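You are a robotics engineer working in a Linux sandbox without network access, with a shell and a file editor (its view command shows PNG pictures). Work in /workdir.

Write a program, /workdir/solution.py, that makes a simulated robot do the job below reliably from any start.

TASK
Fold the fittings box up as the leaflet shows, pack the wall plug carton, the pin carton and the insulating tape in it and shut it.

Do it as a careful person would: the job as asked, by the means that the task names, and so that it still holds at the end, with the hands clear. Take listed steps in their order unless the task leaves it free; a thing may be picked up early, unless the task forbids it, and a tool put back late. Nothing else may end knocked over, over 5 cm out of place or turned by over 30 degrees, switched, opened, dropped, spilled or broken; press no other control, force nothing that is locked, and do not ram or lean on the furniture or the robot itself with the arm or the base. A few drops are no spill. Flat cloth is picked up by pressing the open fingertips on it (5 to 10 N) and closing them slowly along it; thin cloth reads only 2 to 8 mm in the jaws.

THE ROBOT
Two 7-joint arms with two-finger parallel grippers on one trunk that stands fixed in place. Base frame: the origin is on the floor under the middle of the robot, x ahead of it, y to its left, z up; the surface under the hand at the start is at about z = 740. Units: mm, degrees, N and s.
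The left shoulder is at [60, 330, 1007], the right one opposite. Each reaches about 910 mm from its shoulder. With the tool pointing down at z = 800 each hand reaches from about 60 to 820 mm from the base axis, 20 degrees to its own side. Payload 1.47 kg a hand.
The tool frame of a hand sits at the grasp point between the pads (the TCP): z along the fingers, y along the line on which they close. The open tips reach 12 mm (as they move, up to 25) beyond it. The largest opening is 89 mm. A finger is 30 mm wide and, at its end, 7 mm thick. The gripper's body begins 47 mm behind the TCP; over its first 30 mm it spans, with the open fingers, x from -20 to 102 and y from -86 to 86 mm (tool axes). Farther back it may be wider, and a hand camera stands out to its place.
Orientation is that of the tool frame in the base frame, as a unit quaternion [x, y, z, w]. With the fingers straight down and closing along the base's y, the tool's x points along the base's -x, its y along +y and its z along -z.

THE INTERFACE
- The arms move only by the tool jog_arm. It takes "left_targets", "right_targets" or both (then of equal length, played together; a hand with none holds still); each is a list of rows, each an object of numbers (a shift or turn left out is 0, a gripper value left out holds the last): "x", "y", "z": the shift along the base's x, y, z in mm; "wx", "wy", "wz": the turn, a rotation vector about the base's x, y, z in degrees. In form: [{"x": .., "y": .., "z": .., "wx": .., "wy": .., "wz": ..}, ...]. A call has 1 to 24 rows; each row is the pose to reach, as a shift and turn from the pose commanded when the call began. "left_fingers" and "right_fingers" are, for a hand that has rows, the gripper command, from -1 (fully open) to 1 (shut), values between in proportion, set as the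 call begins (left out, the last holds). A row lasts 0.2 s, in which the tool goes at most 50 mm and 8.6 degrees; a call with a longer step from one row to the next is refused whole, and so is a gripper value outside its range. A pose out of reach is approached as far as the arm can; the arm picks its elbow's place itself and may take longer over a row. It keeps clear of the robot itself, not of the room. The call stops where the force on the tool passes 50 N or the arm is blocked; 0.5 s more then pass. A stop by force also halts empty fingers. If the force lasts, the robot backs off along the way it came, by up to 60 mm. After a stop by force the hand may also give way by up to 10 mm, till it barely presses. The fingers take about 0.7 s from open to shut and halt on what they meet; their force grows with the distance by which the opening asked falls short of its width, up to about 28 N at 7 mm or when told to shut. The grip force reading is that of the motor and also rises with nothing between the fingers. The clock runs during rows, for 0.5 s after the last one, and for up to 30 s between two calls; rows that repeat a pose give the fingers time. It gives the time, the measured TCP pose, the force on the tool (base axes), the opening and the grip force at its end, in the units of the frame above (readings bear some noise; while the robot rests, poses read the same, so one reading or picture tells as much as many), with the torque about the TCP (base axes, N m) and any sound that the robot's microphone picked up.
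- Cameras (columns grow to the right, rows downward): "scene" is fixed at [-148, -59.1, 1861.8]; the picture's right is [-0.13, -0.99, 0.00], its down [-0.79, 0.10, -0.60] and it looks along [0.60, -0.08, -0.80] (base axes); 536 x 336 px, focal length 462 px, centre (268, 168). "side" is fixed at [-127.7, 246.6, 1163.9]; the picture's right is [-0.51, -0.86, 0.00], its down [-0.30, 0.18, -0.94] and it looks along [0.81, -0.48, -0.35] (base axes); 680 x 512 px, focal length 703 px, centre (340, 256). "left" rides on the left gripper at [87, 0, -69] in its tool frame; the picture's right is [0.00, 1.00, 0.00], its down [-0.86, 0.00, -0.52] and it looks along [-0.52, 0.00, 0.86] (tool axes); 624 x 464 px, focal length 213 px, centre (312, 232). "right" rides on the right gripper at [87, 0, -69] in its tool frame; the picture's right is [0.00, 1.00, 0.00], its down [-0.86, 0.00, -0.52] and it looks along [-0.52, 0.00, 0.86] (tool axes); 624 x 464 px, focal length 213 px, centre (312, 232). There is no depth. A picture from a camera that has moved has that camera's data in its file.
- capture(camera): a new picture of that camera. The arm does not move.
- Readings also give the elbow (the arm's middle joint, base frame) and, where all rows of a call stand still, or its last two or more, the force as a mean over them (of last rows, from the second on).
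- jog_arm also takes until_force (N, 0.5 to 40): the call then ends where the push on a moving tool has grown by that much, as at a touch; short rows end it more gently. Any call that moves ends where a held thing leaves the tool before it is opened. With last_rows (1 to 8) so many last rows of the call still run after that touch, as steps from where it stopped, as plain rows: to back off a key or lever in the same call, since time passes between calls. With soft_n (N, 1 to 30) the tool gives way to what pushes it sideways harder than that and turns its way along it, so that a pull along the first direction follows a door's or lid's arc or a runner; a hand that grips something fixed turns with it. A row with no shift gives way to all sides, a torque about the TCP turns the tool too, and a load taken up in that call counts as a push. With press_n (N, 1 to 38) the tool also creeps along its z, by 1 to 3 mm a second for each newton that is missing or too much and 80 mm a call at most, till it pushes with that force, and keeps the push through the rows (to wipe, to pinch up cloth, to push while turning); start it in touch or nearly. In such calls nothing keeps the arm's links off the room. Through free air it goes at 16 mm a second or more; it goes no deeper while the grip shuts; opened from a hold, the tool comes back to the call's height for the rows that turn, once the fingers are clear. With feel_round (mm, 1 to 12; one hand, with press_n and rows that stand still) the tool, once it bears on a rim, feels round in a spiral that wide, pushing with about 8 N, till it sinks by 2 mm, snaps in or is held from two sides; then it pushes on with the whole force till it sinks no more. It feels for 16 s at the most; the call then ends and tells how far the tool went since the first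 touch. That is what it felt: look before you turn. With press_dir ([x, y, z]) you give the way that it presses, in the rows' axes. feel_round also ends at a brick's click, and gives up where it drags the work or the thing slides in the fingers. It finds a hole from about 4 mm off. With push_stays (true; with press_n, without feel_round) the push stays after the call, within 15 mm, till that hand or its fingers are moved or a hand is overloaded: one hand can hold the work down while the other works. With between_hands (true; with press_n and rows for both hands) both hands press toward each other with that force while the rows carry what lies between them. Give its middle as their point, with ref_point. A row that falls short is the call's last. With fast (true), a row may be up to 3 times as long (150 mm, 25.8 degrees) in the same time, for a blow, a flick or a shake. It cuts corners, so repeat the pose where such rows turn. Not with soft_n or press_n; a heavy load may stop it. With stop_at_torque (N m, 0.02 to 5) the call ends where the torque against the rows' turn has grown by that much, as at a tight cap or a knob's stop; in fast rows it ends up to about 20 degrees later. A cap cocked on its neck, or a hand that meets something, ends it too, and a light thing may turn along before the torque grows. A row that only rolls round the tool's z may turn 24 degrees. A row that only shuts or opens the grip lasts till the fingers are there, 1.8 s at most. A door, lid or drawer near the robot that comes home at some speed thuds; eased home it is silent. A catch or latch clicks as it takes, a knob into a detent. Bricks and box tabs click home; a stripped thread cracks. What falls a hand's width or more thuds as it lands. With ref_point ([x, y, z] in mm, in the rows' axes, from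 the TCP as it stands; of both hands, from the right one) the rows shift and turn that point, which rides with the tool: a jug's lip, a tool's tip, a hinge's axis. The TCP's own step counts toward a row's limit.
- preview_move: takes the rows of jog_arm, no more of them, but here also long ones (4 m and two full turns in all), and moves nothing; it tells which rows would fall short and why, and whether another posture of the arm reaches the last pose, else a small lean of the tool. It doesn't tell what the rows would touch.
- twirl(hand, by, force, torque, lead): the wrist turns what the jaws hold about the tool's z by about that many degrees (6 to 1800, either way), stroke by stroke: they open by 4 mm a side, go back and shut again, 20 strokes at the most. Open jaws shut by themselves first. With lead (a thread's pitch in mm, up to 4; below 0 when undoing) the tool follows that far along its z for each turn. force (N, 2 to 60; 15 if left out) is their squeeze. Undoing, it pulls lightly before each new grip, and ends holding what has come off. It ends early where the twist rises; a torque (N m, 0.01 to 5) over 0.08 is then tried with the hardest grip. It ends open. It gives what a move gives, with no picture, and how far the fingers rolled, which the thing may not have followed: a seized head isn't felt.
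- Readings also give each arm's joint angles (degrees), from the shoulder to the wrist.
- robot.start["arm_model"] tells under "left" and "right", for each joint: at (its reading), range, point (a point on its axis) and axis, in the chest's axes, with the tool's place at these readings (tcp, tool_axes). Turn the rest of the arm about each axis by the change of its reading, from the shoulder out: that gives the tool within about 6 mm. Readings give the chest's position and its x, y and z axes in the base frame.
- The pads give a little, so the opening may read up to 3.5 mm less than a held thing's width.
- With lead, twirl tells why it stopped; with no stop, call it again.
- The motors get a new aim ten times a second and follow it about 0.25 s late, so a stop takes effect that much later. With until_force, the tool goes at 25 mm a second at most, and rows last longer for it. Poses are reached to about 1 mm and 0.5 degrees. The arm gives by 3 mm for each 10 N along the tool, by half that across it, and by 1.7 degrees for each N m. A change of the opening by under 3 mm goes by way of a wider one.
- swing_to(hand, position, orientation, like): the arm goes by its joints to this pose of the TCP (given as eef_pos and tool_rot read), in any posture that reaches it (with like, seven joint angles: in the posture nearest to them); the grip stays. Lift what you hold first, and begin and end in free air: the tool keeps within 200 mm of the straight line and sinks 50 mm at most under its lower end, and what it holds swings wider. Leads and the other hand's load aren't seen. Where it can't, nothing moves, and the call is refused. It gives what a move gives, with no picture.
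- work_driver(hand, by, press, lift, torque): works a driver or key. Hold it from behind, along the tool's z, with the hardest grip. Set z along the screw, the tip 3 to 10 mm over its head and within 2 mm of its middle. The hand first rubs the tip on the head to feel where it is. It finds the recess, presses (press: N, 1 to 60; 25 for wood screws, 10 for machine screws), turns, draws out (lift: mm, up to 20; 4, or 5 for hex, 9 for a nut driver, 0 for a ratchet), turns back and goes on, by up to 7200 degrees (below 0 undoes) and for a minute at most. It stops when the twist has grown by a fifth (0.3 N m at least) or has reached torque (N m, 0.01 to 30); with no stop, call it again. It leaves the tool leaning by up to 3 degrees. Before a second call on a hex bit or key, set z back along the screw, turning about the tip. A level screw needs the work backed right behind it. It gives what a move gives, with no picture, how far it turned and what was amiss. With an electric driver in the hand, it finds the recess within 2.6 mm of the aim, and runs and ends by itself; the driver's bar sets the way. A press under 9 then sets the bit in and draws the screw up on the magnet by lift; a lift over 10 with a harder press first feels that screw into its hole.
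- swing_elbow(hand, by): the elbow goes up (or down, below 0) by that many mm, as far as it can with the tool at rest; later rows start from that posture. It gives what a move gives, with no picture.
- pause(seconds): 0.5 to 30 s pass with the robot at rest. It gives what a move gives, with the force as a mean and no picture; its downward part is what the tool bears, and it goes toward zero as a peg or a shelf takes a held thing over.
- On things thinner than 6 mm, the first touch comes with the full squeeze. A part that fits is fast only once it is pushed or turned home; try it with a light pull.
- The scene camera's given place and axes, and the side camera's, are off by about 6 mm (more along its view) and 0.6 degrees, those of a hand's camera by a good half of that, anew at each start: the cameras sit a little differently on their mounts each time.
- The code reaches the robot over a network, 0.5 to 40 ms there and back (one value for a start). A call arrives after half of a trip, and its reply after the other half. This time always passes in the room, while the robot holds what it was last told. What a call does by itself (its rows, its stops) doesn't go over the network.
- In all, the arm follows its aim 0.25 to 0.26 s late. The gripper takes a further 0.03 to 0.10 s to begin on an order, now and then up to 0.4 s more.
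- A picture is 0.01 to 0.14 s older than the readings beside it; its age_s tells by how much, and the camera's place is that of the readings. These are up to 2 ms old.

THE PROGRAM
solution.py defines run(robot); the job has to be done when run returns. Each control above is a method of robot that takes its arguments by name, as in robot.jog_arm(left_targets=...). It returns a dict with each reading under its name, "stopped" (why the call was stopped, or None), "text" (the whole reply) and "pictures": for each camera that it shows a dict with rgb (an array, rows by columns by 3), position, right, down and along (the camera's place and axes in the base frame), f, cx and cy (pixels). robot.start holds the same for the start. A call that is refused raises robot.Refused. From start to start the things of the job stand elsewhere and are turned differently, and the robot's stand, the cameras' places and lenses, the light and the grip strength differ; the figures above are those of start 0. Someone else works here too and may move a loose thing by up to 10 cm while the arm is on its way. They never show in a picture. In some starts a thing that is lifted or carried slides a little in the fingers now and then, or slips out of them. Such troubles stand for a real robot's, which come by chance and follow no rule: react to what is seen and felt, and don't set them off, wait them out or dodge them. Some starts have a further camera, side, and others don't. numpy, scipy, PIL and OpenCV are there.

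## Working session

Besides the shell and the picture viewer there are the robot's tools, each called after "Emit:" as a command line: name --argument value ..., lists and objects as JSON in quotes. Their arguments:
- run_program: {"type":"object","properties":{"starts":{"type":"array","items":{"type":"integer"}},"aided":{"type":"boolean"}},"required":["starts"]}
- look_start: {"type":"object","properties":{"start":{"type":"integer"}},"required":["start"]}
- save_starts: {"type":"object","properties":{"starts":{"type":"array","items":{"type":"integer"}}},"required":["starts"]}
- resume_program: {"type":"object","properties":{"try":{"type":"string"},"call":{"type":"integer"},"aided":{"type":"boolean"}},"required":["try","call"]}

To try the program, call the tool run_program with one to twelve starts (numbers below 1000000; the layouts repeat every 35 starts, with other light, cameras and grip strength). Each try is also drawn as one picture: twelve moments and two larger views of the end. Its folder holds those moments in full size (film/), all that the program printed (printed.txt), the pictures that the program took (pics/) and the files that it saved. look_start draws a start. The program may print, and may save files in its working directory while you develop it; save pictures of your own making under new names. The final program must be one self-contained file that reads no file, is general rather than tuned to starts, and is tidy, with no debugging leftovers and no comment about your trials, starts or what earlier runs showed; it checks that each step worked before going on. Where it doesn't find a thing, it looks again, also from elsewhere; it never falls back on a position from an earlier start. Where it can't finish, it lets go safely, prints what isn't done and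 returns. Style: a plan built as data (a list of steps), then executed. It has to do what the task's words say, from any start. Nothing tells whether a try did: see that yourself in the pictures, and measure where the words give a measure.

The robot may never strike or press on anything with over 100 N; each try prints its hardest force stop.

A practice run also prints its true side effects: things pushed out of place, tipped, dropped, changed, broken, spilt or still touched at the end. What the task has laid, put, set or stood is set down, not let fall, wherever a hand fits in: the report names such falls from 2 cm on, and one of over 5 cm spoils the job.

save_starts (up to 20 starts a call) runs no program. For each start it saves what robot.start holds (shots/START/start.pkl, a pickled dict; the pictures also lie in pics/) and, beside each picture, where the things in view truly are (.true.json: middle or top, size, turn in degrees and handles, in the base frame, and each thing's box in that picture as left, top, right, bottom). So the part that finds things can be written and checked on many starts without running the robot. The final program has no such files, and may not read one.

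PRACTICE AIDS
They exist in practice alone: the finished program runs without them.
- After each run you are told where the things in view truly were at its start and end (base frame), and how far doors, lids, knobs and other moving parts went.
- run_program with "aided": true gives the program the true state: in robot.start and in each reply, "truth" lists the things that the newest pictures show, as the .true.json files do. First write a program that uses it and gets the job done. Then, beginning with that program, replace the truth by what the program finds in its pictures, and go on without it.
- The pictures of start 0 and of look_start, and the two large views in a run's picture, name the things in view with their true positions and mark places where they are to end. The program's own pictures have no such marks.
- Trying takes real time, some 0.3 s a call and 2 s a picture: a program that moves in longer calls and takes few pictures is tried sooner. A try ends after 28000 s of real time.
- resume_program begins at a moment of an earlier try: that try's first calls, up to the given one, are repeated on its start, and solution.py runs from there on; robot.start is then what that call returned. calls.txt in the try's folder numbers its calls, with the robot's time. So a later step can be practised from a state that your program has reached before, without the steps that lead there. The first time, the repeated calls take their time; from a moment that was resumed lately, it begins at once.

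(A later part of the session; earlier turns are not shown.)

Emit:
run_program --starts '[1998,2004,2041,2042,2044,2045,2046,2047]' --aided true

```text
start 1998: the program ran to its end; ended at 559 s after 313 calls; force stops 0; side effects: none; picture: runs/073_start1998/film.png
truly, at the start (base frame, mm): fittings box middle [617.0, 18.0, 741.0], turned -77.0 degrees; wall plug carton middle [774.0, 318.0, 749.0], turned -96.0 degrees; fittings box inside top [621.0, 19.0, 742.0], turned -77.0 degrees; pin carton middle [713.0, -204.0, 748.0], turned -21.0 degrees; insulating tape middle [625.0, 261.0, 748.0], turned -72.0 degrees; fittings box right front ear middle [568.0, -95.0, 741.0], turned to -0.0 degrees (shut 90.0, open 0.0); fittings box front wall middle [545.0, 2.0, 741.0], turned to 0.0 degrees (shut 90.0, open 0.0); fittings box right outer wall middle [641.0, -86.0, 741.0], turned to -0.0 degrees (shut 90.0, open 0.0); fittings box right wall top middle [647.0, -114.0, 741.0], turned to -0.0 degrees (shut 90.0, open 0.0); fittings box right inner wall middle [653.0, -141.0, 741.0], turned to -0.0 degrees (shut 90.0, open 0.0); wide washer middle [560.0, -303.0, 759.0], turned 0.0 degrees; fittings box left front ear middle [524.0, 99.0, 741.0], turned to -0.0 degrees (shut 90.0, open 0.0); fittings box right back ear middle [710.0, -63.0, 741.0], turned to 0.0 degrees (shut 90.0, open 0.0); fittings box back wall middle [690.0, 35.0, 741.0], turned to -0.0 degrees (shut 90.0, open 0.0); wide washer middle [560.0, -358.0, 759.0], turned 0.0 degrees; fittings box left outer wall middle [593.0, 122.0, 741.0], turned to -0.0 degrees (shut 90.0, open 0.0)
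truly, at the end (base frame, mm): fittings box middle [540.0, -4.0, 741.0], turned -86.0 degrees; wall plug carton middle [535.0, 26.0, 751.0], turned -176.0 degrees; fittings box inside top [544.0, -4.0, 742.0], turned -86.0 degrees; pin carton middle [536.0, -36.0, 750.0], turned 4.0 degrees; insulating tape middle [540.0, 18.0, 768.0], turned -75.0 degrees; wide washer middle [560.0, -413.0, 759.0], turned 0.0 degrees; wide washer middle [560.0, -358.0, 759.0], turned 0.0 degrees; wide washer middle [560.0, -468.0, 759.0], turned 0.0 degrees; washer holder middle [560.0, -385.0, 751.0], turned -90.0 degrees; wide washer middle [560.0, -303.0, 759.0], turned 0.0 degrees; dome nut middle [560.0, -550.0, 748.0], turned 0.0 degrees; dome nut middle [560.0, -597.0, 748.0], turned 25.0 degrees; dome nut middle [560.0, -644.0, 748.0], turned 50.0 degrees; bedside shelf middle [685.0, -490.0, 756.0], turned -90.0 degrees; fittings box right wall top middle [545.0, -83.0, 793.0], turned to 91.5 degrees (shut 90.0, open 0.0); dome nut middle [560.0, -691.0, 748.0], turned 75.0 degrees
truly, parts that move: fittings box right front ear turns from 90 (shut) to 0 (open) degrees: -0 at the start, -0 to 163.5 on the way, 89.4 at the end; fittings box front wall turns from 90 (shut) to 0 (open) degrees: 0 at the start, -1.2 to 89.9 on the way, 87.7 at the end; fittings box right outer wall turns from 90 (shut) to 0 (open) degrees: -0 at the start, -2.2 to 90.8 on the way, 89.5 at the end; fittings box right wall top turns from 90 (shut) to 0 (open) degrees: -0 at the start, -0 to 100.7 on the way, 91.5 at the end; fittings box right inner wall turns from 90 (shut) to 0 (open) degrees: -0 at the start, -0 to 107.5 on the way, 87.7 at the end; fittings box left front ear turns from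 90 (shut) to 0 (open) degrees: -0 at the start, -0 to 163.1 on the way, 89.4 at the end; fittings box right back ear turns from 90 (shut) to 0 (open) degrees: 0 at the start, -0.4 to 171.3 on the way, 89.4 at the end; fittings box back wall turns from 90 (shut) to 0 (open) degrees: -0 at the start, -0.1 to 141.6 on the way, 91.5 at the end
END BW=92? FW=88? LLG=92? L=91? RLG=95? TF=88? | [0 1 1] 0 tilt 0

start 2004: the program ran to its end; ended at 518 s after 314 calls; force stops 0; side effects: none; picture: runs/073_start2004/film.png
truly, at the start (base frame, mm): fittings box middle [527.0, -83.0, 741.0], turned -84.0 degrees; wall plug carton middle [575.0, 154.0, 749.0], turned 127.0 degrees; fittings box inside top [531.0, -82.0, 742.0], turned -84.0 degrees; pin carton middle [837.0, -288.0, 748.0], turned 122.0 degrees; insulating tape middle [513.0, 270.0, 748.0], turned -80.0 degrees; fittings box right inner wall middle [545.0, -245.0, 741.0], turned to -0.0 degrees (shut 90.0, open 0.0); fittings box right wall top middle [542.0, -217.0, 741.0], turned to -0.0 degrees (shut 90.0, open 0.0); fittings box right outer wall middle [539.0, -189.0, 741.0], turned to -0.0 degrees (shut 90.0, open 0.0); fittings box right front ear middle [466.0, -189.0, 741.0], turned to -0.0 degrees (shut 90.0, open 0.0); fittings box right back ear middle [611.0, -173.0, 741.0], turned to 0.0 degrees (shut 90.0, open 0.0); fittings box left inner wall middle [509.0, 79.0, 741.0], turned to -0.0 degrees (shut 90.0, open 0.0); fittings box right lid wing middle [686.0, -157.0, 741.0], turned to 0.0 degrees (shut 90.0, open 0.0); fittings box left wall top middle [512.0, 52.0, 741.0], turned to -0.0 degrees (shut 90.0, open 0.0); fittings box front wall middle [454.0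, -91.0, 741.0], turned to 0.0 degrees (shut 90.0, open 0.0); fittings box left front ear middle [444.0, 8.0, 741.0], turned to -0.0 degrees (shut 90.0, open 0.0); fittings box back wall middle [601.0, -75.0, 741.0], turned to -0.0 degrees (shut 90.0, open 0.0)
truly, at the end (base frame, mm): fittings box middle [484.0, -58.0, 741.0], turned -69.0 degrees; wall plug carton middle [469.0, -32.0, 751.0], turned 20.0 degrees; fittings box inside top [488.0, -57.0, 742.0], turned -69.0 degrees; pin carton middle [490.0, -89.0, 750.0], turned -159.0 degrees; insulating tape middle [479.0, -37.0, 768.0], turned -72.0 degrees; fittings box right wall top middle [513.0, -132.0, 793.0], turned to 94.7 degrees (shut 90.0, open 0.0); fittings box right front ear middle [486.0, -142.0, 766.0], turned to 89.4 degrees (shut 90.0, open 0.0); fittings box right outer wall middle [514.0, -134.0, 767.0], turned to 89.5 degrees (shut 90.0, open 0.0); fittings box right lid wing middle [509.0, -124.0, 772.0], turned to 97.2 degrees (shut 90.0, open 0.0); fittings box right inner wall middle [512.0, -129.0, 767.0], turned to 84.5 degrees (shut 90.0, open 0.0); fittings box right back ear middle [538.0, -122.0, 765.0], turned to 89.4 degrees (shut 90.0, open 0.0); fittings box front wall middle [438.0, -76.0, 767.0], turned to 87.1 degrees (shut 90.0, open 0.0); fittings box tuck flap middle [441.0, -75.0, 766.0], turned to 88.5 degrees (shut 90.0, open 0.0); fittings box lid middle [484.0, -58.0, 791.0], turned to 91.0 degrees (shut 90.0, open 0.0)
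truly, parts that move: fittings box right inner wall turns from 90 (shut) to 0 (open) degrees: -0 at the start, -0 to 105 on the way, 84.5 at the end; fittings box right wall top turns from 90 (shut) to 0 (open) degrees: -0 at the start, -0 to 102.9 on the way, 94.7 at the end; fittings box right outer wall turns from 90 (shut) to 0 (open) degrees: -0 at the start, -1.5 to 90.7 on the way, 89.5 at the end; fittings box right front ear turns from 90 (shut) to 0 (open) degrees: -0 at the start, -0 to 164.4 on the way, 89.4 at the end; fittings box right back ear turns from 90 (shut) to 0 (open) degrees: 0 at the start, -0.5 to 171.8 on the way, 89.4 at the end; fittings box left inner wall turns from 90 (shut) to 0 (open) degrees: -0 at the start, -0 to 106.9 on the way, 86.3 at the end; fittings box right lid wing turns from 90 (shut) to 0 (open) degrees: 0 at the start, 0 to 167.1 on the way, 97.2 at the end; fittings box left wall top turns from 90 (shut) to 0 (open) degrees: -0 at the start, -0 to 102.8 on the way, 92.9 at the end
END BW=92? FW=87 LLG=93? L=91 RLG=97 TF=88 | [ 0 -1  1] 0 tilt 0

start 2041: the program ran to its end; ended at 624 s after 342 calls; force stops 0; side effects: none; picture: runs/073_start2041/film.png
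truly, at the start (base frame, mm): fittings box middle [517.0, -190.0, 741.0], turned -39.0 degrees; wall plug carton middle [570.0, 87.0, 749.0], turned -69.0 degrees; fittings box inside top [520.0, -187.0, 742.0], turned -39.0 degrees; pin carton middle [873.0, -329.0, 748.0], turned -147.0 degrees; insulating tape middle [477.0, 38.0, 748.0], turned -164.0 degrees; fittings box right front ear middle [549.0, -309.0, 741.0], turned to -0.0 degrees (shut 90.0, open 0.0); fittings box front wall middle [471.0, -248.0, 741.0], turned to 0.0 degrees (shut 90.0, open 0.0); fittings box right outer wall middle [601.0, -257.0, 741.0], turned to -0.0 degrees (shut 90.0, open 0.0); fittings box right wall top middle [623.0, -275.0, 741.0], turned to -0.0 degrees (shut 90.0, open 0.0); fittings box right inner wall middle [644.0, -292.0, 741.0], turned to -0.0 degrees (shut 90.0, open 0.0); fittings box left front ear middle [394.0, -185.0, 741.0], turned to -0.0 degrees (shut 90.0, open 0.0); fittings box right back ear middle [640.0, -195.0, 741.0], turned to 0.0 degrees (shut 90.0, open 0.0); fittings box back wall middle [564.0, -132.0, 741.0], turned to -0.0 degrees (shut 90.0, open 0.0); fittings box left outer wall middle [434.0, -123.0, 741.0], turned to -0.0 degrees (shut 90.0, open 0.0); fittings box left inner wall middle [390.0, -88.0, 741.0], turned to -0.0 degrees (shut 90.0, open 0.0); fittings box left back ear middle [485.0, -71.0, 741.0], turned to 0.0 degrees (shut 90.0, open 0.0)
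truly, at the end (base frame, mm): fittings box middle [473.0, -118.0, 741.0], turned -73.0 degrees; wall plug carton middle [456.0, -91.0, 751.0], turned -162.0 degrees; fittings box inside top [477.0, -117.0, 742.0], turned -73.0 degrees; pin carton middle [473.0, -150.0, 750.0], turned -162.0 degrees; insulating tape middle [468.0, -98.0, 768.0], turned 70.0 degrees; fittings box right wall top middle [496.0, -194.0, 793.0], turned to 94.5 degrees (shut 90.0, open 0.0); fittings box right front ear middle [468.0, -202.0, 766.0], turned to 89.4 degrees (shut 90.0, open 0.0); fittings box right lid wing middle [490.0, -187.0, 781.0], turned to 94.9 degrees (shut 90.0, open 0.0); fittings box right outer wall middle [497.0, -196.0, 767.0], turned to 89.5 degrees (shut 90.0, open 0.0); fittings box right inner wall middle [495.0, -191.0, 767.0], turned to 84.7 degrees (shut 90.0, open 0.0); fittings box right back ear middle [522.0, -186.0, 765.0], turned to 89.5 degrees (shut 90.0, open 0.0); fittings box tuck flap middle [428.0, -132.0, 784.0], turned to 96.9 degrees (shut 90.0, open 0.0); fittings box lid middle [473.0, -118.0, 800.0], turned to 80.0 degrees (shut 90.0, open 0.0); fittings box front wall middle [425.0, -133.0, 767.0], turned to 86.6 degrees (shut 90.0, open 0.0); fittings box back wall middle [519.0, -104.0, 767.0], turned to 91.4 degrees (shut 90.0, open 0.0); fittings box left lid wing middle [448.0, -52.0, 781.0], turned to 94.5 degrees (shut 90.0, open 0.0)
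truly, parts that move: fittings box right front ear turns from 90 (shut) to 0 (open) degrees: -0 at the start, -0 to 160.3 on the way, 89.4 at the end; fittings box front wall turns from 90 (shut) to 0 (open) degrees: 0 at the start, -0.4 to 89.7 on the way, 86.6 at the end; fittings box right outer wall turns from 90 (shut) to 0 (open) degrees: -0 at the start, -1.6 to 90.7 on the way, 89.5 at the end; fittings box right wall top turns from 90 (shut) to 0 (open) degrees: -0 at the start, -0 to 102.7 on the way, 94.5 at the end; fittings box right inner wall turns from 90 (shut) to 0 (open) degrees: -0 at the start, -0 to 104.7 on the way, 84.7 at the end; fittings box left front ear turns from 90 (shut) to 0 (open) degrees: -0 at the start, -0 to 166.2 on the way, 89.5 at the end; fittings box right back ear turns from 90 (shut) to 0 (open) degrees: 0 at the start, -0.3 to 172 on the way, 89.5 at the end; fittings box back wall turns from 90 (shut) to 0 (open) degrees: -0 at the start, -0.1 to 140.8 on the way, 91.4 at the end
END BW=91 FW=87 LLG=94 L=80 RLG=95 TF=97 | [ 0 -2  1] -0 tilt 0

start 2042: the program ran to its end; ended at 631 s after 342 calls; force stops 0; side effects: none; picture: runs/073_start2042/film.png
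truly, at the start (base frame, mm): fittings box middle [518.0, -145.0, 741.0], turned -82.0 degrees; wall plug carton middle [465.0, 135.0, 749.0], turned -46.0 degrees; fittings box inside top [522.0, -145.0, 742.0], turned -82.0 degrees; pin carton middle [800.0, -216.0, 748.0], turned -71.0 degrees; insulating tape middle [313.0, -18.0, 748.0], turned 77.0 degrees; fittings box right wall top middle [537.0, -279.0, 741.0], turned to -0.0 degrees (shut 90.0, open 0.0); fittings box right inner wall middle [541.0, -307.0, 741.0], turned to -0.0 degrees (shut 90.0, open 0.0); fittings box right outer wall middle [533.0, -251.0, 741.0], turned to -0.0 degrees (shut 90.0, open 0.0); fittings box right front ear middle [460.0, -254.0, 741.0], turned to -0.0 degrees (shut 90.0, open 0.0); fittings box right back ear middle [604.0, -233.0, 741.0], turned to 0.0 degrees (shut 90.0, open 0.0); fittings box left inner wall middle [495.0, 16.0, 741.0], turned to -0.0 degrees (shut 90.0, open 0.0); fittings box front wall middle [444.0, -156.0, 741.0], turned to 0.0 degrees (shut 90.0, open 0.0); fittings box left wall top middle [499.0, -11.0, 741.0], turned to -0.0 degrees (shut 90.0, open 0.0); fittings box back wall middle [592.0, -135.0, 741.0], turned to -0.0 degrees (shut 90.0, open 0.0); fittings box right lid wing middle [678.0, -215.0, 741.0], turned to 0.0 degrees (shut 90.0, open 0.0); fittings box left outer wall middle [503.0, -39.0, 741.0], turned to -0.0 degrees (shut 90.0, open 0.0)
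truly, at the end (base frame, mm): fittings box middle [447.0, -104.0, 741.0], turned -66.0 degrees; wall plug carton middle [436.0, -77.0, 751.0], turned -156.0 degrees; fittings box inside top [451.0, -103.0, 742.0], turned -66.0 degrees; pin carton middle [460.0, -133.0, 750.0], turned 23.0 degrees; insulating tape middle [443.0, -83.0, 768.0], turned -171.0 degrees; fittings box right wall top middle [479.0, -176.0, 793.0], turned to 94.8 degrees (shut 90.0, open 0.0); fittings box right front ear middle [452.0, -188.0, 766.0], turned to 89.4 degrees (shut 90.0, open 0.0); fittings box right outer wall middle [480.0, -178.0, 767.0], turned to 89.5 degrees (shut 90.0, open 0.0); fittings box right lid wing middle [475.0, -169.0, 772.0], turned to 95.2 degrees (shut 90.0, open 0.0); fittings box right inner wall middle [478.0, -174.0, 767.0], turned to 84.4 degrees (shut 90.0, open 0.0); fittings box right back ear middle [504.0, -165.0, 765.0], turned to 89.4 degrees (shut 90.0, open 0.0); fittings box front wall middle [402.0, -124.0, 767.0], turned to 87.3 degrees (shut 90.0, open 0.0); fittings box tuck flap middle [404.0, -123.0, 766.0], turned to 88.5 degrees (shut 90.0, open 0.0); fittings box lid middle [447.0, -104.0, 791.0], turned to 91.0 degrees (shut 90.0, open 0.0); fittings box back wall middle [491.0, -85.0, 767.0], turned to 91.5 degrees (shut 90.0, open 0.0); fittings box left wall top middle [416.0, -32.0, 793.0], turned to 93.9 degrees (shut 90.0, open 0.0)
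truly, parts that move: fittings box right wall top turns from 90 (shut) to 0 (open) degrees: -0 at the start, -0 to 102.6 on the way, 94.8 at the end; fittings box right inner wall turns from 90 (shut) to 0 (open) degrees: -0 at the start, -0.1 to 105.9 on the way, 84.4 at the end; fittings box right outer wall turns from 90 (shut) to 0 (open) degrees: -0 at the start, -1.8 to 90.6 on the way, 89.5 at the end; fittings box right front ear turns from 90 (shut) to 0 (open) degrees: -0 at the start, -0 to 164.6 on the way, 89.4 at the end; fittings box right back ear turns from 90 (shut) to 0 (open) degrees: 0 at the start, -0.5 to 172 on the way, 89.4 at the end; fittings box left inner wall turns from 90 (shut) to 0 (open) degrees: -0 at the start, -0 to 107.7 on the way, 85.3 at the end; fittings box front wall turns from 90 (shut) to 0 (open) degrees: 0 at the start, -0.7 to 89.9 on the way, 87.3 at the end; fittings box left wall top turns from 90 (shut) to 0 (open) degrees: -0 at the start, -0 to 103.1 on the way, 93.9 at the end
END BW=92 FW=87 LLG=96? L=91 RLG=95 TF=88 | [-1  1  1] 1 tilt 0

start 2044: the program ran to its end; ended at 604 s after 326 calls; force stops 0; side effects: none; picture: runs/073_start2044/film.png
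truly, at the start (base frame, mm): fittings box middle [517.0, -151.0, 741.0], turned -66.0 degrees; wall plug carton middle [326.0, -1.0, 749.0], turned -141.0 degrees; fittings box inside top [521.0, -149.0, 742.0], turned -66.0 degrees; pin carton middle [882.0, -228.0, 748.0], turned -142.0 degrees; insulating tape middle [499.0, 132.0, 748.0], turned 10.0 degrees; fittings box right front ear middle [490.0, -271.0, 741.0], turned to -0.0 degrees (shut 90.0, open 0.0); fittings box front wall middle [449.0, -181.0, 741.0], turned to 0.0 degrees (shut 90.0, open 0.0); fittings box right outer wall middle [560.0, -249.0, 741.0], turned to -0.0 degrees (shut 90.0, open 0.0); fittings box right wall top middle [572.0, -275.0, 741.0], turned to -0.0 degrees (shut 90.0, open 0.0); fittings box right inner wall middle [583.0, -300.0, 741.0], turned to -0.0 degrees (shut 90.0, open 0.0); fittings box left inner wall middle [452.0, -2.0, 741.0], turned to -0.0 degrees (shut 90.0, open 0.0); fittings box right back ear middle [624.0, -213.0, 741.0], turned to 0.0 degrees (shut 90.0, open 0.0); fittings box left front ear middle [411.0, -89.0, 741.0], turned to -0.0 degrees (shut 90.0, open 0.0); fittings box left wall top middle [463.0, -27.0, 741.0], turned to -0.0 degrees (shut 90.0, open 0.0); fittings box back wall middle [586.0, -121.0, 741.0], turned to -0.0 degrees (shut 90.0, open 0.0); fittings box left outer wall middle [474.0, -53.0, 741.0], turned to -0.0 degrees (shut 90.0, open 0.0)
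truly, at the end (base frame, mm): fittings box middle [451.0, -88.0, 741.0], turned -71.0 degrees; wall plug carton middle [439.0, -62.0, 751.0], turned 19.0 degrees; fittings box inside top [455.0, -87.0, 742.0], turned -71.0 degrees; pin carton middle [459.0, -120.0, 750.0], turned -161.0 degrees; insulating tape middle [447.0, -67.0, 768.0], turned -80.0 degrees; fittings box right wall top middle [477.0, -163.0, 793.0], turned to 94.3 degrees (shut 90.0, open 0.0); fittings box right front ear middle [450.0, -172.0, 766.0], turned to 89.4 degrees (shut 90.0, open 0.0); fittings box right outer wall middle [478.0, -165.0, 767.0], turned to 89.5 degrees (shut 90.0, open 0.0); fittings box right lid wing middle [474.0, -155.0, 772.0], turned to 97.4 degrees (shut 90.0, open 0.0); fittings box right inner wall middle [476.0, -160.0, 767.0], turned to 84.8 degrees (shut 90.0, open 0.0); fittings box right back ear middle [503.0, -154.0, 765.0], turned to 89.4 degrees (shut 90.0, open 0.0); fittings box front wall middle [405.0, -105.0, 767.0], turned to 87.6 degrees (shut 90.0, open 0.0); fittings box tuck flap middle [407.0, -104.0, 766.0], turned to 88.5 degrees (shut 90.0, open 0.0); fittings box lid middle [451.0, -89.0, 791.0], turned to 91.0 degrees (shut 90.0, open 0.0); fittings box back wall middle [497.0, -73.0, 767.0], turned to 91.5 degrees (shut 90.0, open 0.0)
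truly, parts that move: fittings box right front ear turns from 90 (shut) to 0 (open) degrees: -0 at the start, -0 to 163.6 on the way, 89.4 at the end; fittings box front wall turns from 90 (shut) to 0 (open) degrees: 0 at the start, -0.5 to 89.9 on the way, 87.6 at the end; fittings box right outer wall turns from 90 (shut) to 0 (open) degrees: -0 at the start, -1.5 to 90.7 on the way, 89.5 at the end; fittings box right wall top turns from 90 (shut) to 0 (open) degrees: -0 at the start, -0.1 to 102.8 on the way, 94.3 at the end; fittings box right inner wall turns from 90 (shut) to 0 (open) degrees: -0 at the start, -0 to 105 on the way, 84.8 at the end; fittings box left inner wall turns from 90 (shut) to 0 (open) degrees: -0 at the start, -0 to 107.7 on the way, 85.8 at the end; fittings box right back ear turns from 90 (shut) to 0 (open) degrees: 0 at the start, -0.4 to 172 on the way, 89.4 at the end; fittings box left front ear turns from 90 (shut) to 0 (open) degrees: -0 at the start, -0 to 163.7 on the way, 89.4 at the end
END BW=92 FW=88 LLG=93? L=91 RLG=97 TF=88 | [0 0 1] 0 tilt 0

start 2045: the program ran to its end; ended at 549 s after 313 calls; force stops 0; side effects: none; picture: runs/073_start2045/film.png
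truly, at the start (base frame, mm): fittings box middle [553.0, -164.0, 741.0], turned -73.0 degrees; wall plug carton middle [511.0, 50.0, 750.0], turned -64.0 degrees; fittings box inside top [557.0, -163.0, 742.0], turned -73.0 degrees; pin carton middle [807.0, -283.0, 748.0], turned -89.0 degrees; insulating tape middle [485.0, 179.0, 748.0], turned -30.0 degrees; fittings box right front ear middle [513.0, -280.0, 741.0], turned to -0.0 degrees (shut 90.0, open 0.0); fittings box right inner wall middle [601.0, -319.0, 741.0], turned to -0.0 degrees (shut 90.0, open 0.0); fittings box right wall top middle [593.0, -293.0, 741.0], turned to -0.0 degrees (shut 90.0, open 0.0); fittings box right outer wall middle [585.0, -266.0, 741.0], turned to -0.0 degrees (shut 90.0, open 0.0); fittings box front wall middle [482.0, -186.0, 741.0], turned to -0.0 degrees (shut 90.0, open 0.0); fittings box right back ear middle [652.0, -237.0, 741.0], turned to 0.0 degrees (shut 90.0, open 0.0); fittings box left inner wall middle [505.0, -8.0, 741.0], turned to -0.0 degrees (shut 90.0, open 0.0); fittings box left wall top middle [513.0, -35.0, 741.0], turned to -0.0 degrees (shut 90.0, open 0.0); fittings box left front ear middle [454.0, -90.0, 741.0], turned to -0.0 degrees (shut 90.0, open 0.0); fittings box back wall middle [624.0, -142.0, 741.0], turned to -0.0 degrees (shut 90.0, open 0.0); fittings box left outer wall middle [521.0, -62.0, 741.0], turned to -0.0 degrees (shut 90.0, open 0.0)
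truly, at the end (base frame, mm): fittings box middle [450.0, -119.0, 741.0], turned -72.0 degrees; wall plug carton middle [439.0, -94.0, 751.0], turned 19.0 degrees; fittings box inside top [454.0, -118.0, 742.0], turned -72.0 degrees; pin carton middle [458.0, -150.0, 750.0], turned 19.0 degrees; insulating tape middle [449.0, -98.0, 768.0], turned -13.0 degrees; fittings box right wall top middle [475.0, -194.0, 793.0], turned to 94.2 degrees (shut 90.0, open 0.0); fittings box right front ear middle [448.0, -203.0, 766.0], turned to 89.4 degrees (shut 90.0, open 0.0); fittings box right outer wall middle [476.0, -196.0, 767.0], turned to 89.5 degrees (shut 90.0, open 0.0); fittings box right lid wing middle [472.0, -186.0, 772.0], turned to 97.5 degrees (shut 90.0, open 0.0); fittings box right inner wall middle [474.0, -191.0, 767.0], turned to 85.0 degrees (shut 90.0, open 0.0); fittings box right back ear middle [501.0, -185.0, 765.0], turned to 89.4 degrees (shut 90.0, open 0.0); fittings box front wall middle [403.0, -134.0, 767.0], turned to 87.6 degrees (shut 90.0, open 0.0); fittings box lid middle [450.0, -119.0, 791.0], turned to 91.0 degrees (shut 90.0, open 0.0); fittings box tuck flap middle [406.0, -134.0, 766.0], turned to 88.5 degrees (shut 90.0, open 0.0); fittings box back wall middle [496.0, -104.0, 767.0], turned to 91.5 degrees (shut 90.0, open 0.0); fittings box left wall top middle [426.0, -44.0, 793.0], turned to 92.8 degrees (shut 90.0, open 0.0)
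truly, parts that move: fittings box right front ear turns from 90 (shut) to 0 (open) degrees: -0 at the start, -0 to 163.7 on the way, 89.4 at the end; fittings box right inner wall turns from 90 (shut) to 0 (open) degrees: -0 at the start, -0 to 106.6 on the way, 85 at the end; fittings box right wall top turns from 90 (shut) to 0 (open) degrees: -0 at the start, -0 to 102.6 on the way, 94.2 at the end; fittings box right outer wall turns from 90 (shut) to 0 (open) degrees: -0 at the start, -1.4 to 90.8 on the way, 89.5 at the end; fittings box front wall turns from 90 (shut) to 0 (open) degrees: -0 at the start, -0.8 to 90.2 on the way, 87.6 at the end; fittings box right back ear turns from 90 (shut) to 0 (open) degrees: 0 at the start, -0.4 to 172 on the way, 89.4 at the end; fittings box left inner wall turns from 90 (shut) to 0 (open) degrees: -0 at the start, -0 to 104.7 on the way, 86.3 at the end; fittings box left wall top turns from 90 (shut) to 0 (open) degrees: -0 at the start, -0 to 102.6 on the way, 92.8 at the end
END BW=92 FW=88 LLG=94? L=91 RLG=98 TF=88 | [2 0 1] 0 tilt 0

start 2046: the program ran to its end; ended at 384 s after 215 calls; force stops 0; side effects: none; picture: runs/073_start2046/film.png
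truly, at the start (base frame, mm): fittings box middle [519.0, -115.0, 741.0], turned -56.0 degrees; wall plug carton middle [481.0, 120.0, 749.0], turned -86.0 degrees; fittings box inside top [522.0, -112.0, 742.0], turned -56.0 degrees; pin carton middle [897.0, -170.0, 748.0], turned 75.0 degrees; insulating tape middle [524.0, 208.0, 748.0], turned 75.0 degrees; fittings box front wall middle [458.0, -156.0, 741.0], turned to 0.0 degrees (shut 90.0, open 0.0); fittings box right front ear middle [515.0, -238.0, 741.0], turned to -0.0 degrees (shut 90.0, open 0.0); fittings box left front ear middle [403.0, -74.0, 741.0], turned to -0.0 degrees (shut 90.0, open 0.0); fittings box left inner wall middle [427.0, 20.0, 741.0], turned to -0.0 degrees (shut 90.0, open 0.0); fittings box left wall top middle [443.0, -3.0, 741.0], turned to -0.0 degrees (shut 90.0, open 0.0); fittings box right outer wall middle [579.0, -203.0, 741.0], turned to -0.0 degrees (shut 90.0, open 0.0); fittings box left back ear middle [523.0, 8.0, 741.0], turned to 0.0 degrees (shut 90.0, open 0.0); fittings box left outer wall middle [459.0, -26.0, 741.0], turned to -0.0 degrees (shut 90.0, open 0.0); fittings box right wall top middle [595.0, -227.0, 741.0], turned to -0.0 degrees (shut 90.0, open 0.0); fittings box left lid wing middle [591.0, 45.0, 741.0], turned to 0.0 degrees (shut 90.0, open 0.0); fittings box right inner wall middle [611.0, -249.0, 741.0], turned to -0.0 degrees (shut 90.0, open 0.0)
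truly, at the end (base frame, mm): fittings box middle [474.0, -67.0, 741.0], turned -74.0 degrees; wall plug carton middle [474.0, -35.0, 751.0], turned -164.0 degrees; fittings box inside top [478.0, -66.0, 742.0], turned -74.0 degrees; pin carton middle [967.0, -133.0, 748.0], turned 55.0 degrees; insulating tape middle [524.0, 208.0, 748.0], turned 75.0 degrees; fittings box right lid wing middle [552.0, -140.0, 841.0], turned to 0.5 degrees (shut 90.0, open 0.0); fittings box right wall top middle [496.0, -143.0, 793.0], turned to 92.5 degrees (shut 90.0, open 0.0); fittings box right outer wall middle [496.0, -145.0, 767.0], turned to 89.4 degrees (shut 90.0, open 0.0); fittings box right inner wall middle [495.0, -140.0, 768.0], turned to 86.7 degrees (shut 90.0, open 0.0); fittings box right back ear middle [523.0, -135.0, 766.0], turned to 89.4 degrees (shut 90.0, open 0.0); fittings box tuck flap middle [532.0, -50.0, 910.0], turned to 0.5 degrees (shut 90.0, open 0.0); fittings box front wall middle [426.0, -81.0, 767.0], turned to 87.7 degrees (shut 90.0, open 0.0); fittings box lid middle [527.0, -52.0, 840.0], turned to -1.4 degrees (shut 90.0, open 0.0); fittings box left lid wing middle [502.0, 36.0, 841.0], turned to -0.7 degrees (shut 90.0, open 0.0)
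truly, parts that move: fittings box front wall turns from 90 (shut) to 0 (open) degrees: 0 at the start, -0.5 to 89.8 on the way, 87.7 at the end; fittings box right front ear turns from 90 (shut) to 0 (open) degrees: -0 at the start, -0 to 160.6 on the way, 89.4 at the end; fittings box left front ear turns from 90 (shut) to 0 (open) degrees: -0 at the start, -0 to 164.4 on the way, 89.4 at the end; fittings box left inner wall turns from 90 (shut) to 0 (open) degrees: -0 at the start, -0 to 107.7 on the way, 86.5 at the end; fittings box left wall top turns from 90 (shut) to 0 (open) degrees: -0 at the start, -0 to 102.8 on the way, 92.7 at the end; fittings box right outer wall turns from 90 (shut) to 0 (open) degrees: -0 at the start, -1.9 to 90.7 on the way, 89.4 at the end; fittings box left back ear turns from 90 (shut) to 0 (open) degrees: 0 at the start, 0 to 161.8 on the way, 89.4 at the end; fittings box left outer wall turns from 90 (shut) to 0 (open) degrees: -0 at the start, -0.2 to 90.6 on the way, 89.4 at the end
FAILED 16 pack the pin carton [215]: the pin carton is out of reach

start 2047: the program ran to its end; ended at 612 s after 340 calls; force stops 0; side effects: none; picture: runs/073_start2047/film.png
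truly, at the start (base frame, mm): fittings box middle [566.0, -92.0, 741.0], turned -66.0 degrees; wall plug carton middle [392.0, 85.0, 749.0], turned 133.0 degrees; fittings box inside top [569.0, -90.0, 742.0], turned -66.0 degrees; pin carton middle [823.0, -201.0, 748.0], turned -98.0 degrees; insulating tape middle [548.0, 164.0, 748.0], turned -32.0 degrees; fittings box left inner wall middle [499.0, 57.0, 741.0], turned to -0.0 degrees (shut 90.0, open 0.0); fittings box left wall top middle [510.0, 31.0, 741.0], turned to -0.0 degrees (shut 90.0, open 0.0); fittings box left outer wall middle [522.0, 6.0, 741.0], turned to -0.0 degrees (shut 90.0, open 0.0); fittings box left front ear middle [459.0, -31.0, 741.0], turned to -0.0 degrees (shut 90.0, open 0.0); fittings box left back ear middle [591.0, 28.0, 741.0], turned to 0.0 degrees (shut 90.0, open 0.0); fittings box right front ear middle [540.0, -212.0, 741.0], turned to -0.0 degrees (shut 90.0, open 0.0); fittings box front wall middle [498.0, -122.0, 741.0], turned to 0.0 degrees (shut 90.0, open 0.0); fittings box left lid wing middle [664.0, 52.0, 741.0], turned to 0.0 degrees (shut 90.0, open 0.0); fittings box right outer wall middle [609.0, -190.0, 741.0], turned to -0.0 degrees (shut 90.0, open 0.0); fittings box right wall top middle [621.0, -216.0, 741.0], turned to -0.0 degrees (shut 90.0, open 0.0); fittings box back wall middle [634.0, -62.0, 741.0], turned to -0.0 degrees (shut 90.0, open 0.0)
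truly, at the end (base frame, mm): fittings box middle [501.0, -29.0, 741.0], turned -73.0 degrees; wall plug carton middle [487.0, -3.0, 751.0], turned 18.0 degrees; fittings box inside top [505.0, -28.0, 742.0], turned -73.0 degrees; pin carton middle [504.0, -61.0, 750.0], turned 17.0 degrees; insulating tape middle [497.0, -9.0, 768.0], turned -29.0 degrees; fittings box right wall top middle [524.0, -104.0, 793.0], turned to 93.4 degrees (shut 90.0, open 0.0); fittings box right front ear middle [496.0, -112.0, 766.0], turned to 89.4 degrees (shut 90.0, open 0.0); fittings box right outer wall middle [525.0, -106.0, 767.0], turned to 89.5 degrees (shut 90.0, open 0.0); fittings box right inner wall middle [523.0, -101.0, 767.0], turned to 85.7 degrees (shut 90.0, open 0.0); fittings box right lid wing middle [521.0, -96.0, 772.0], turned to 96.8 degrees (shut 90.0, open 0.0); fittings box right back ear middle [550.0, -96.0, 765.0], turned to 89.4 degrees (shut 90.0, open 0.0); fittings box left wall top middle [478.0, 47.0, 793.0], turned to 94.3 degrees (shut 90.0, open 0.0)
truly, parts that move: fittings box left inner wall turns from 90 (shut) to 0 (open) degrees: -0 at the start, -0 to 106 on the way, 84.9 at the end; fittings box left wall top turns from 90 (shut) to 0 (open) degrees: -0 at the start, -0 to 103.5 on the way, 94.3 at the end; fittings box left outer wall turns from 90 (shut) to 0 (open) degrees: -0 at the start, -0 to 90.5 on the way, 89.5 at the end; fittings box left front ear turns from 90 (shut) to 0 (open) degrees: -0 at the start, -0 to 164 on the way, 89.4 at the end; fittings box left back ear turns from 90 (shut) to 0 (open) degrees: 0 at the start, 0 to 158.2 on the way, 89.4 at the end; fittings box right front ear turns from 90 (shut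) to 0 (open) degrees: -0 at the start, -0 to 165 on the way, 89.4 at the end; fittings box front wall turns from 90 (shut) to 0 (open) degrees: 0 at the start, -0.7 to 89.7 on the way, 86.8 at the end; fittings box left lid wing turns from 90 (shut) to 0 (open) degrees: 0 at the start, -0.8 to 161.6 on the way, 93.4 at the end
END BW=92? FW=87? LLG=93? L=91? RLG=97 TF=88? | [ 1 -1  1] 0 tilt 0
```

```bash
cd /workdir; python3 w/an.py 073; echo; tail -32 runs/073_start2041/log.txt; echo; tail -22 runs/073_start2046/log.txt
```

```text
073_start1998: <5> Pr159 | <10> Pr143 | <13> [158] sleft-tool 20.9 6.5 | <17> shift [244] insu seen 4 true 2 dz -2 tilt 0 | 2046
073_start2004: <0> swing wanted [ 27. 1. -1. 118. 0. 50. -65.] got [ 50 1 -24 118 0 50 -65] | <5> REFUSED swing_to it found no way there; nothing moved | <5> REFUSED swing_to it found no way there; nothing moved | <5> REFUSED swing_to it found no way there; nothing moved | <13> REFUSED swing_to it found no way there; nothing moved | 2142
073_start2041: <4> look_for [45] wall plug carton True wall [-0.5 1.1] -1 z9 t0 | <4> take [45] left tilt 0 180 [126. 327.] False 0.1 wall [-0.5 1.1] -1 z9 t0 | <16> shift [231] pin seen 0 true -4 dz 0 tilt 0 | <19> see[306] f0.82 mv 0.8,4.5,-0.8 ERR 1,-6,0 | <21> [334] sleft-tool 0.0 35.8 | 2225
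073_start2042: <4> [41] stleft-tool 0.0 88.8 | <4> look_for [48] wall plug carton True wall [-0.4 0.5] 0 z9 t0 | <16> shift [252] pin seen 4 true 1 dz -4 tilt 1 | 2083
073_start2044: <0> swing wanted [ 22. -1. -1. 118. -0. 54. -65.] got [ 34 -1 -14 118 0 54 -65] | <9> Pl151 | <16> take [217] right tilt 66 -15 [617. 327.] True 36.4 pin [-2.2 -1.8] 13 z9 t0 | <16> set_down [222] [545. 145.] True pin [-3.1 -2.1] 12 z8 t0 | 2000
073_start2045: 1953
073_start2046: <15> shift [179] wall seen 6 true 4 dz -2 tilt 1 | <15> set_down [184] [188. 118.] True wall [-6.5 -1.8] 0 z11 t0 | <16> look_for [202] pin carton True pin [1.5 0.9] 1 z8 t0 | <16> take [202] right tilt 66 -60 [584. 329.] False 0.1 pin [1.5 0.9] 1 z8 t0 | <16> look_for [215] pin carton True pin [ 2. -0.1] 1 z8 t0 | <16> take [215] right tilt 55 -60 [594. 370.] False 0.0 pin [ 2. -0.1] 1 z8 t0 | <16> FAILED the pin carton is out of reach [ -8 -27 -5 132 -2 75 -12] [ -8 -28 -5 133 -2 75 -11] BW=87? FW=88 | [1 1 1] -0 tilt 0
073_start2047: <16> look_for [224] pin carton True pin [0.9 1.3] 3 z8 t0 | <16> take [224] right tilt 42 -90 [553. 205.] False 0.0 pin [0.9 1.3] 3 z8 t0 | 2199

== 16 pack the pin carton [222] t=388 real=514 BW=87 FW=87 | [0 0 1] 0 tilt 0
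   shift [231] pin  seen 0 true -4 dz 0 tilt 0
   take [231] right tilt 66 0 [636. 252.] True 36.0 pin  [3.6 2.6] -0 z9 t0
   set_down [236] [525. 125.] True pin  [3.4 2.3] -0 z8 t0
   shift [246] pin  seen 0 true 3 dz 0 tilt 0
   take [246] right tilt 10 180 [525. 125.] True 36.2 pin  [2.2 1.2] -0 z9 t0
   see [249] found 0.95 moved [-1.1  1.9] 0.0 fw 86 bw 87 lid 0 : BW=87 FW=87 | [ 1 -2  1] 0 tilt 0
   shift [249] pin  seen -1 true 2 dz 2 tilt 0
   set_down [254] [224.  89.] True pin  [2.7 1.1] -0 z10 t0
   see [257] found 0.95 moved [-0.5  1. ] 0.0 fw 87 bw 87 lid -1 : BW=87 FW=87 | [ 1 -2  1] 0 tilt 0
== 17 pack the insulating tape [258] t=456 real=570 BW=87 FW=87 | [ 1 -2  1] 0 tilt 0
   shift [267] insu seen 0 true 1 dz 0 tilt 0
   take [267] right tilt 10 -45 [205. 285.] True 51.6 insu [-1.4 -0.3] 0 z9 t0
   see [271] found 0.97 moved [ 0.5 -0.4] 0.0 fw 86 bw 87 lid 0 : BW=87 FW=87 | [ 1 -1  1] 0 tilt 0
   shift [271] insu seen 0 true 0 dz -0 tilt 0
   set_down [276] [182. 121.] True insu [-1.5  1. ] 0 z28 t0
   see [279] found 0.93 moved [-0.5  0.3] 0.0 fw 87 bw 87 lid -1 : BW=87 FW=87 | [ 1 -2  1] 0 tilt 0
== 18 fold the right wing in [280] t=496 real=600 BW=87 FW=87 | [ 1 -2  1] 0 tilt 0
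   see [287] found 0.80 moved [-1.1 -0. ] 0.5 fw 87 bw 87 lid -2 : BW=87 FW=87? | [ 2 -2  1] -1 tilt 0
   see [296] found 0.79 moved [1.1 5.5] 0.9 fw 87 bw 87 lid 2 : BW=86 FW=87? L=4 RLG=95 | [ 2 -1  1] -0 tilt 0
   folded right wing True 4.9 1.3 90
== 19 fold the left wing in [299] t=530 real=635 BW=86? FW=87? RLG=95 | [ 2 -1  1] -0 tilt 0
   see [306] found 0.82 moved [0.8 4.5] -0.8 fw 82 bw 89 lid -0 : BW=86 FW=87? RLG=95 | [ 1 -6  1] 0 tilt 0
   see [315] found 0.91 moved [0.4 5.5] 0.6 fw 87 bw 86 lid 3 : BW=86 FW=87? LLG=95 L=4 RLG=95 | [ 1 -2  1] -0 tilt 0
   folded left wing True 6.7 1.5 95
== 20 fold the tuck [315] t=563 real=671 BW=86 FW=87? LLG=95 L=4 RLG=95 | [ 1 -2  1] -0 tilt 0
== 21 shut the lid [326] t=590 real=706 BW=86 FW=87? LLG=94 RLG=95 TF=62 | [0 0 1] -0 tilt 0
   [334] stopped: stopped in row 4 (right hand): the held thing left the tool; the commanded pose is now the 0.0 35.8
   see [339] found 0.90 moved [0.2 0.3] 0.1 fw 85 bw 89 lid 79 : BW=91 FW=87? LLG=94 L=80 RLG=95 TF=97? | [ 0 -2  1] -0 tilt 0
   fullest 2225 0
== 22 take the hands away [339] t=614 real=727 BW=91 FW=87? LLG=94 L=80 RLG=95 TF=97? | [ 0 -2  1] -0 tilt 0
END BW=91 FW=87 LLG=94 L=80 RLG=95 TF=97 | [ 0 -2  1] -0 tilt 0 real=732

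== 11 roll the right wall [106] t=216 real=306 BW=88 FW=89 LBE=90 LFE=90 L=-9 RBE=99? RFE=160? | [-1  0  1] 0 tilt 0
   see [111] found 0.86 moved [-0.1  0.2] 0.1 fw 90 bw 87 lid -6 : BW=88 FW=89 LBE=90 LFE=90 L=-9 RBE=99 RFE=160? | [0 1 1] -0 tilt 0
   [129] heard: click
== 12 hold the right wall [130] t=242 real=346 BW=88? FW=89? LBE=89 LFE=89 L=-9? RBE=89 RFE=89 RIW=86 ROW=90 RWT=93 | [0 1 1] -0 tilt 0
== 13 roll the left wall [135] t=248 real=355 BW=87 FW=88 LBE=90? LFE=90? RBE=89 RFE=89 RIW=86 ROW=90 RWT=94 | [0 1 1] -0 tilt 0
   see [140] found 0.77 moved [-0.9  0.9] -0.0 fw 82 bw 86 lid -1 : BW=87 FW=88 LBE=90? LFE=90? RBE=89 RFE=89 RIW=87 ROW=90 RWT=94 | [0 0 1] -0 tilt 0
   [158] heard: click
== 14 set the tray down [159] t=273 real=393 BW=87? FW=88? | [1 1 1] -0 tilt 0
   see [166] found 0.78 moved [0.5 0.4] 0.1 fw 87 bw 86 lid -0 : BW=87? FW=88? | [1 1 1] -0 tilt 0
== 15 pack the wall plug carton [166] t=281 real=404 BW=87? FW=88? | [1 1 1] -0 tilt 0
   shift [176] wall seen 0 true -0 dz 0 tilt 0
   take [176] left tilt 10 180 [205. 325.] True 43.3 wall [-0.4  0.6] 0 z9 t0
   see [179] found 0.93 moved [ 0.4 -0. ] 0.3 fw 86 bw 88 lid 0 : BW=87 FW=88 | [1 1 1] -0 tilt 0
   shift [179] wall seen 6 true 4 dz -2 tilt 1
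   set_down [184] [188. 118.] True wall [-6.5 -1.8] 0 z11 t0
   see [187] found 0.95 moved [ 0.9 -0.2] -0.3 fw 86 bw 87 lid -0 : BW=87 FW=88 | [1 1 1] -0 tilt 0
== 16 pack the pin carton [188] t=320 real=437 BW=87 FW=88 | [1 1 1] -0 tilt 0
   look_for [202] pin carton True pin  [1.5 0.9] 1 z8 t0
   take [202] right tilt 66 -60 [584. 329.] False 0.1 pin  [1.5 0.9] 1 z8 t0
   look_for [215] pin carton True pin  [ 2.  -0.1] 1 z8 t0
   take [215] right tilt 55 -60 [594. 370.] False 0.0 pin  [ 2.  -0.1] 1 z8 t0
FAILED the pin carton is out of reach [ -8 -27  -5 132  -2  75 -12] [ -8 -28  -5 133  -2  75 -11] BW=87? FW=88 | [1 1 1] -0 tilt 0
```

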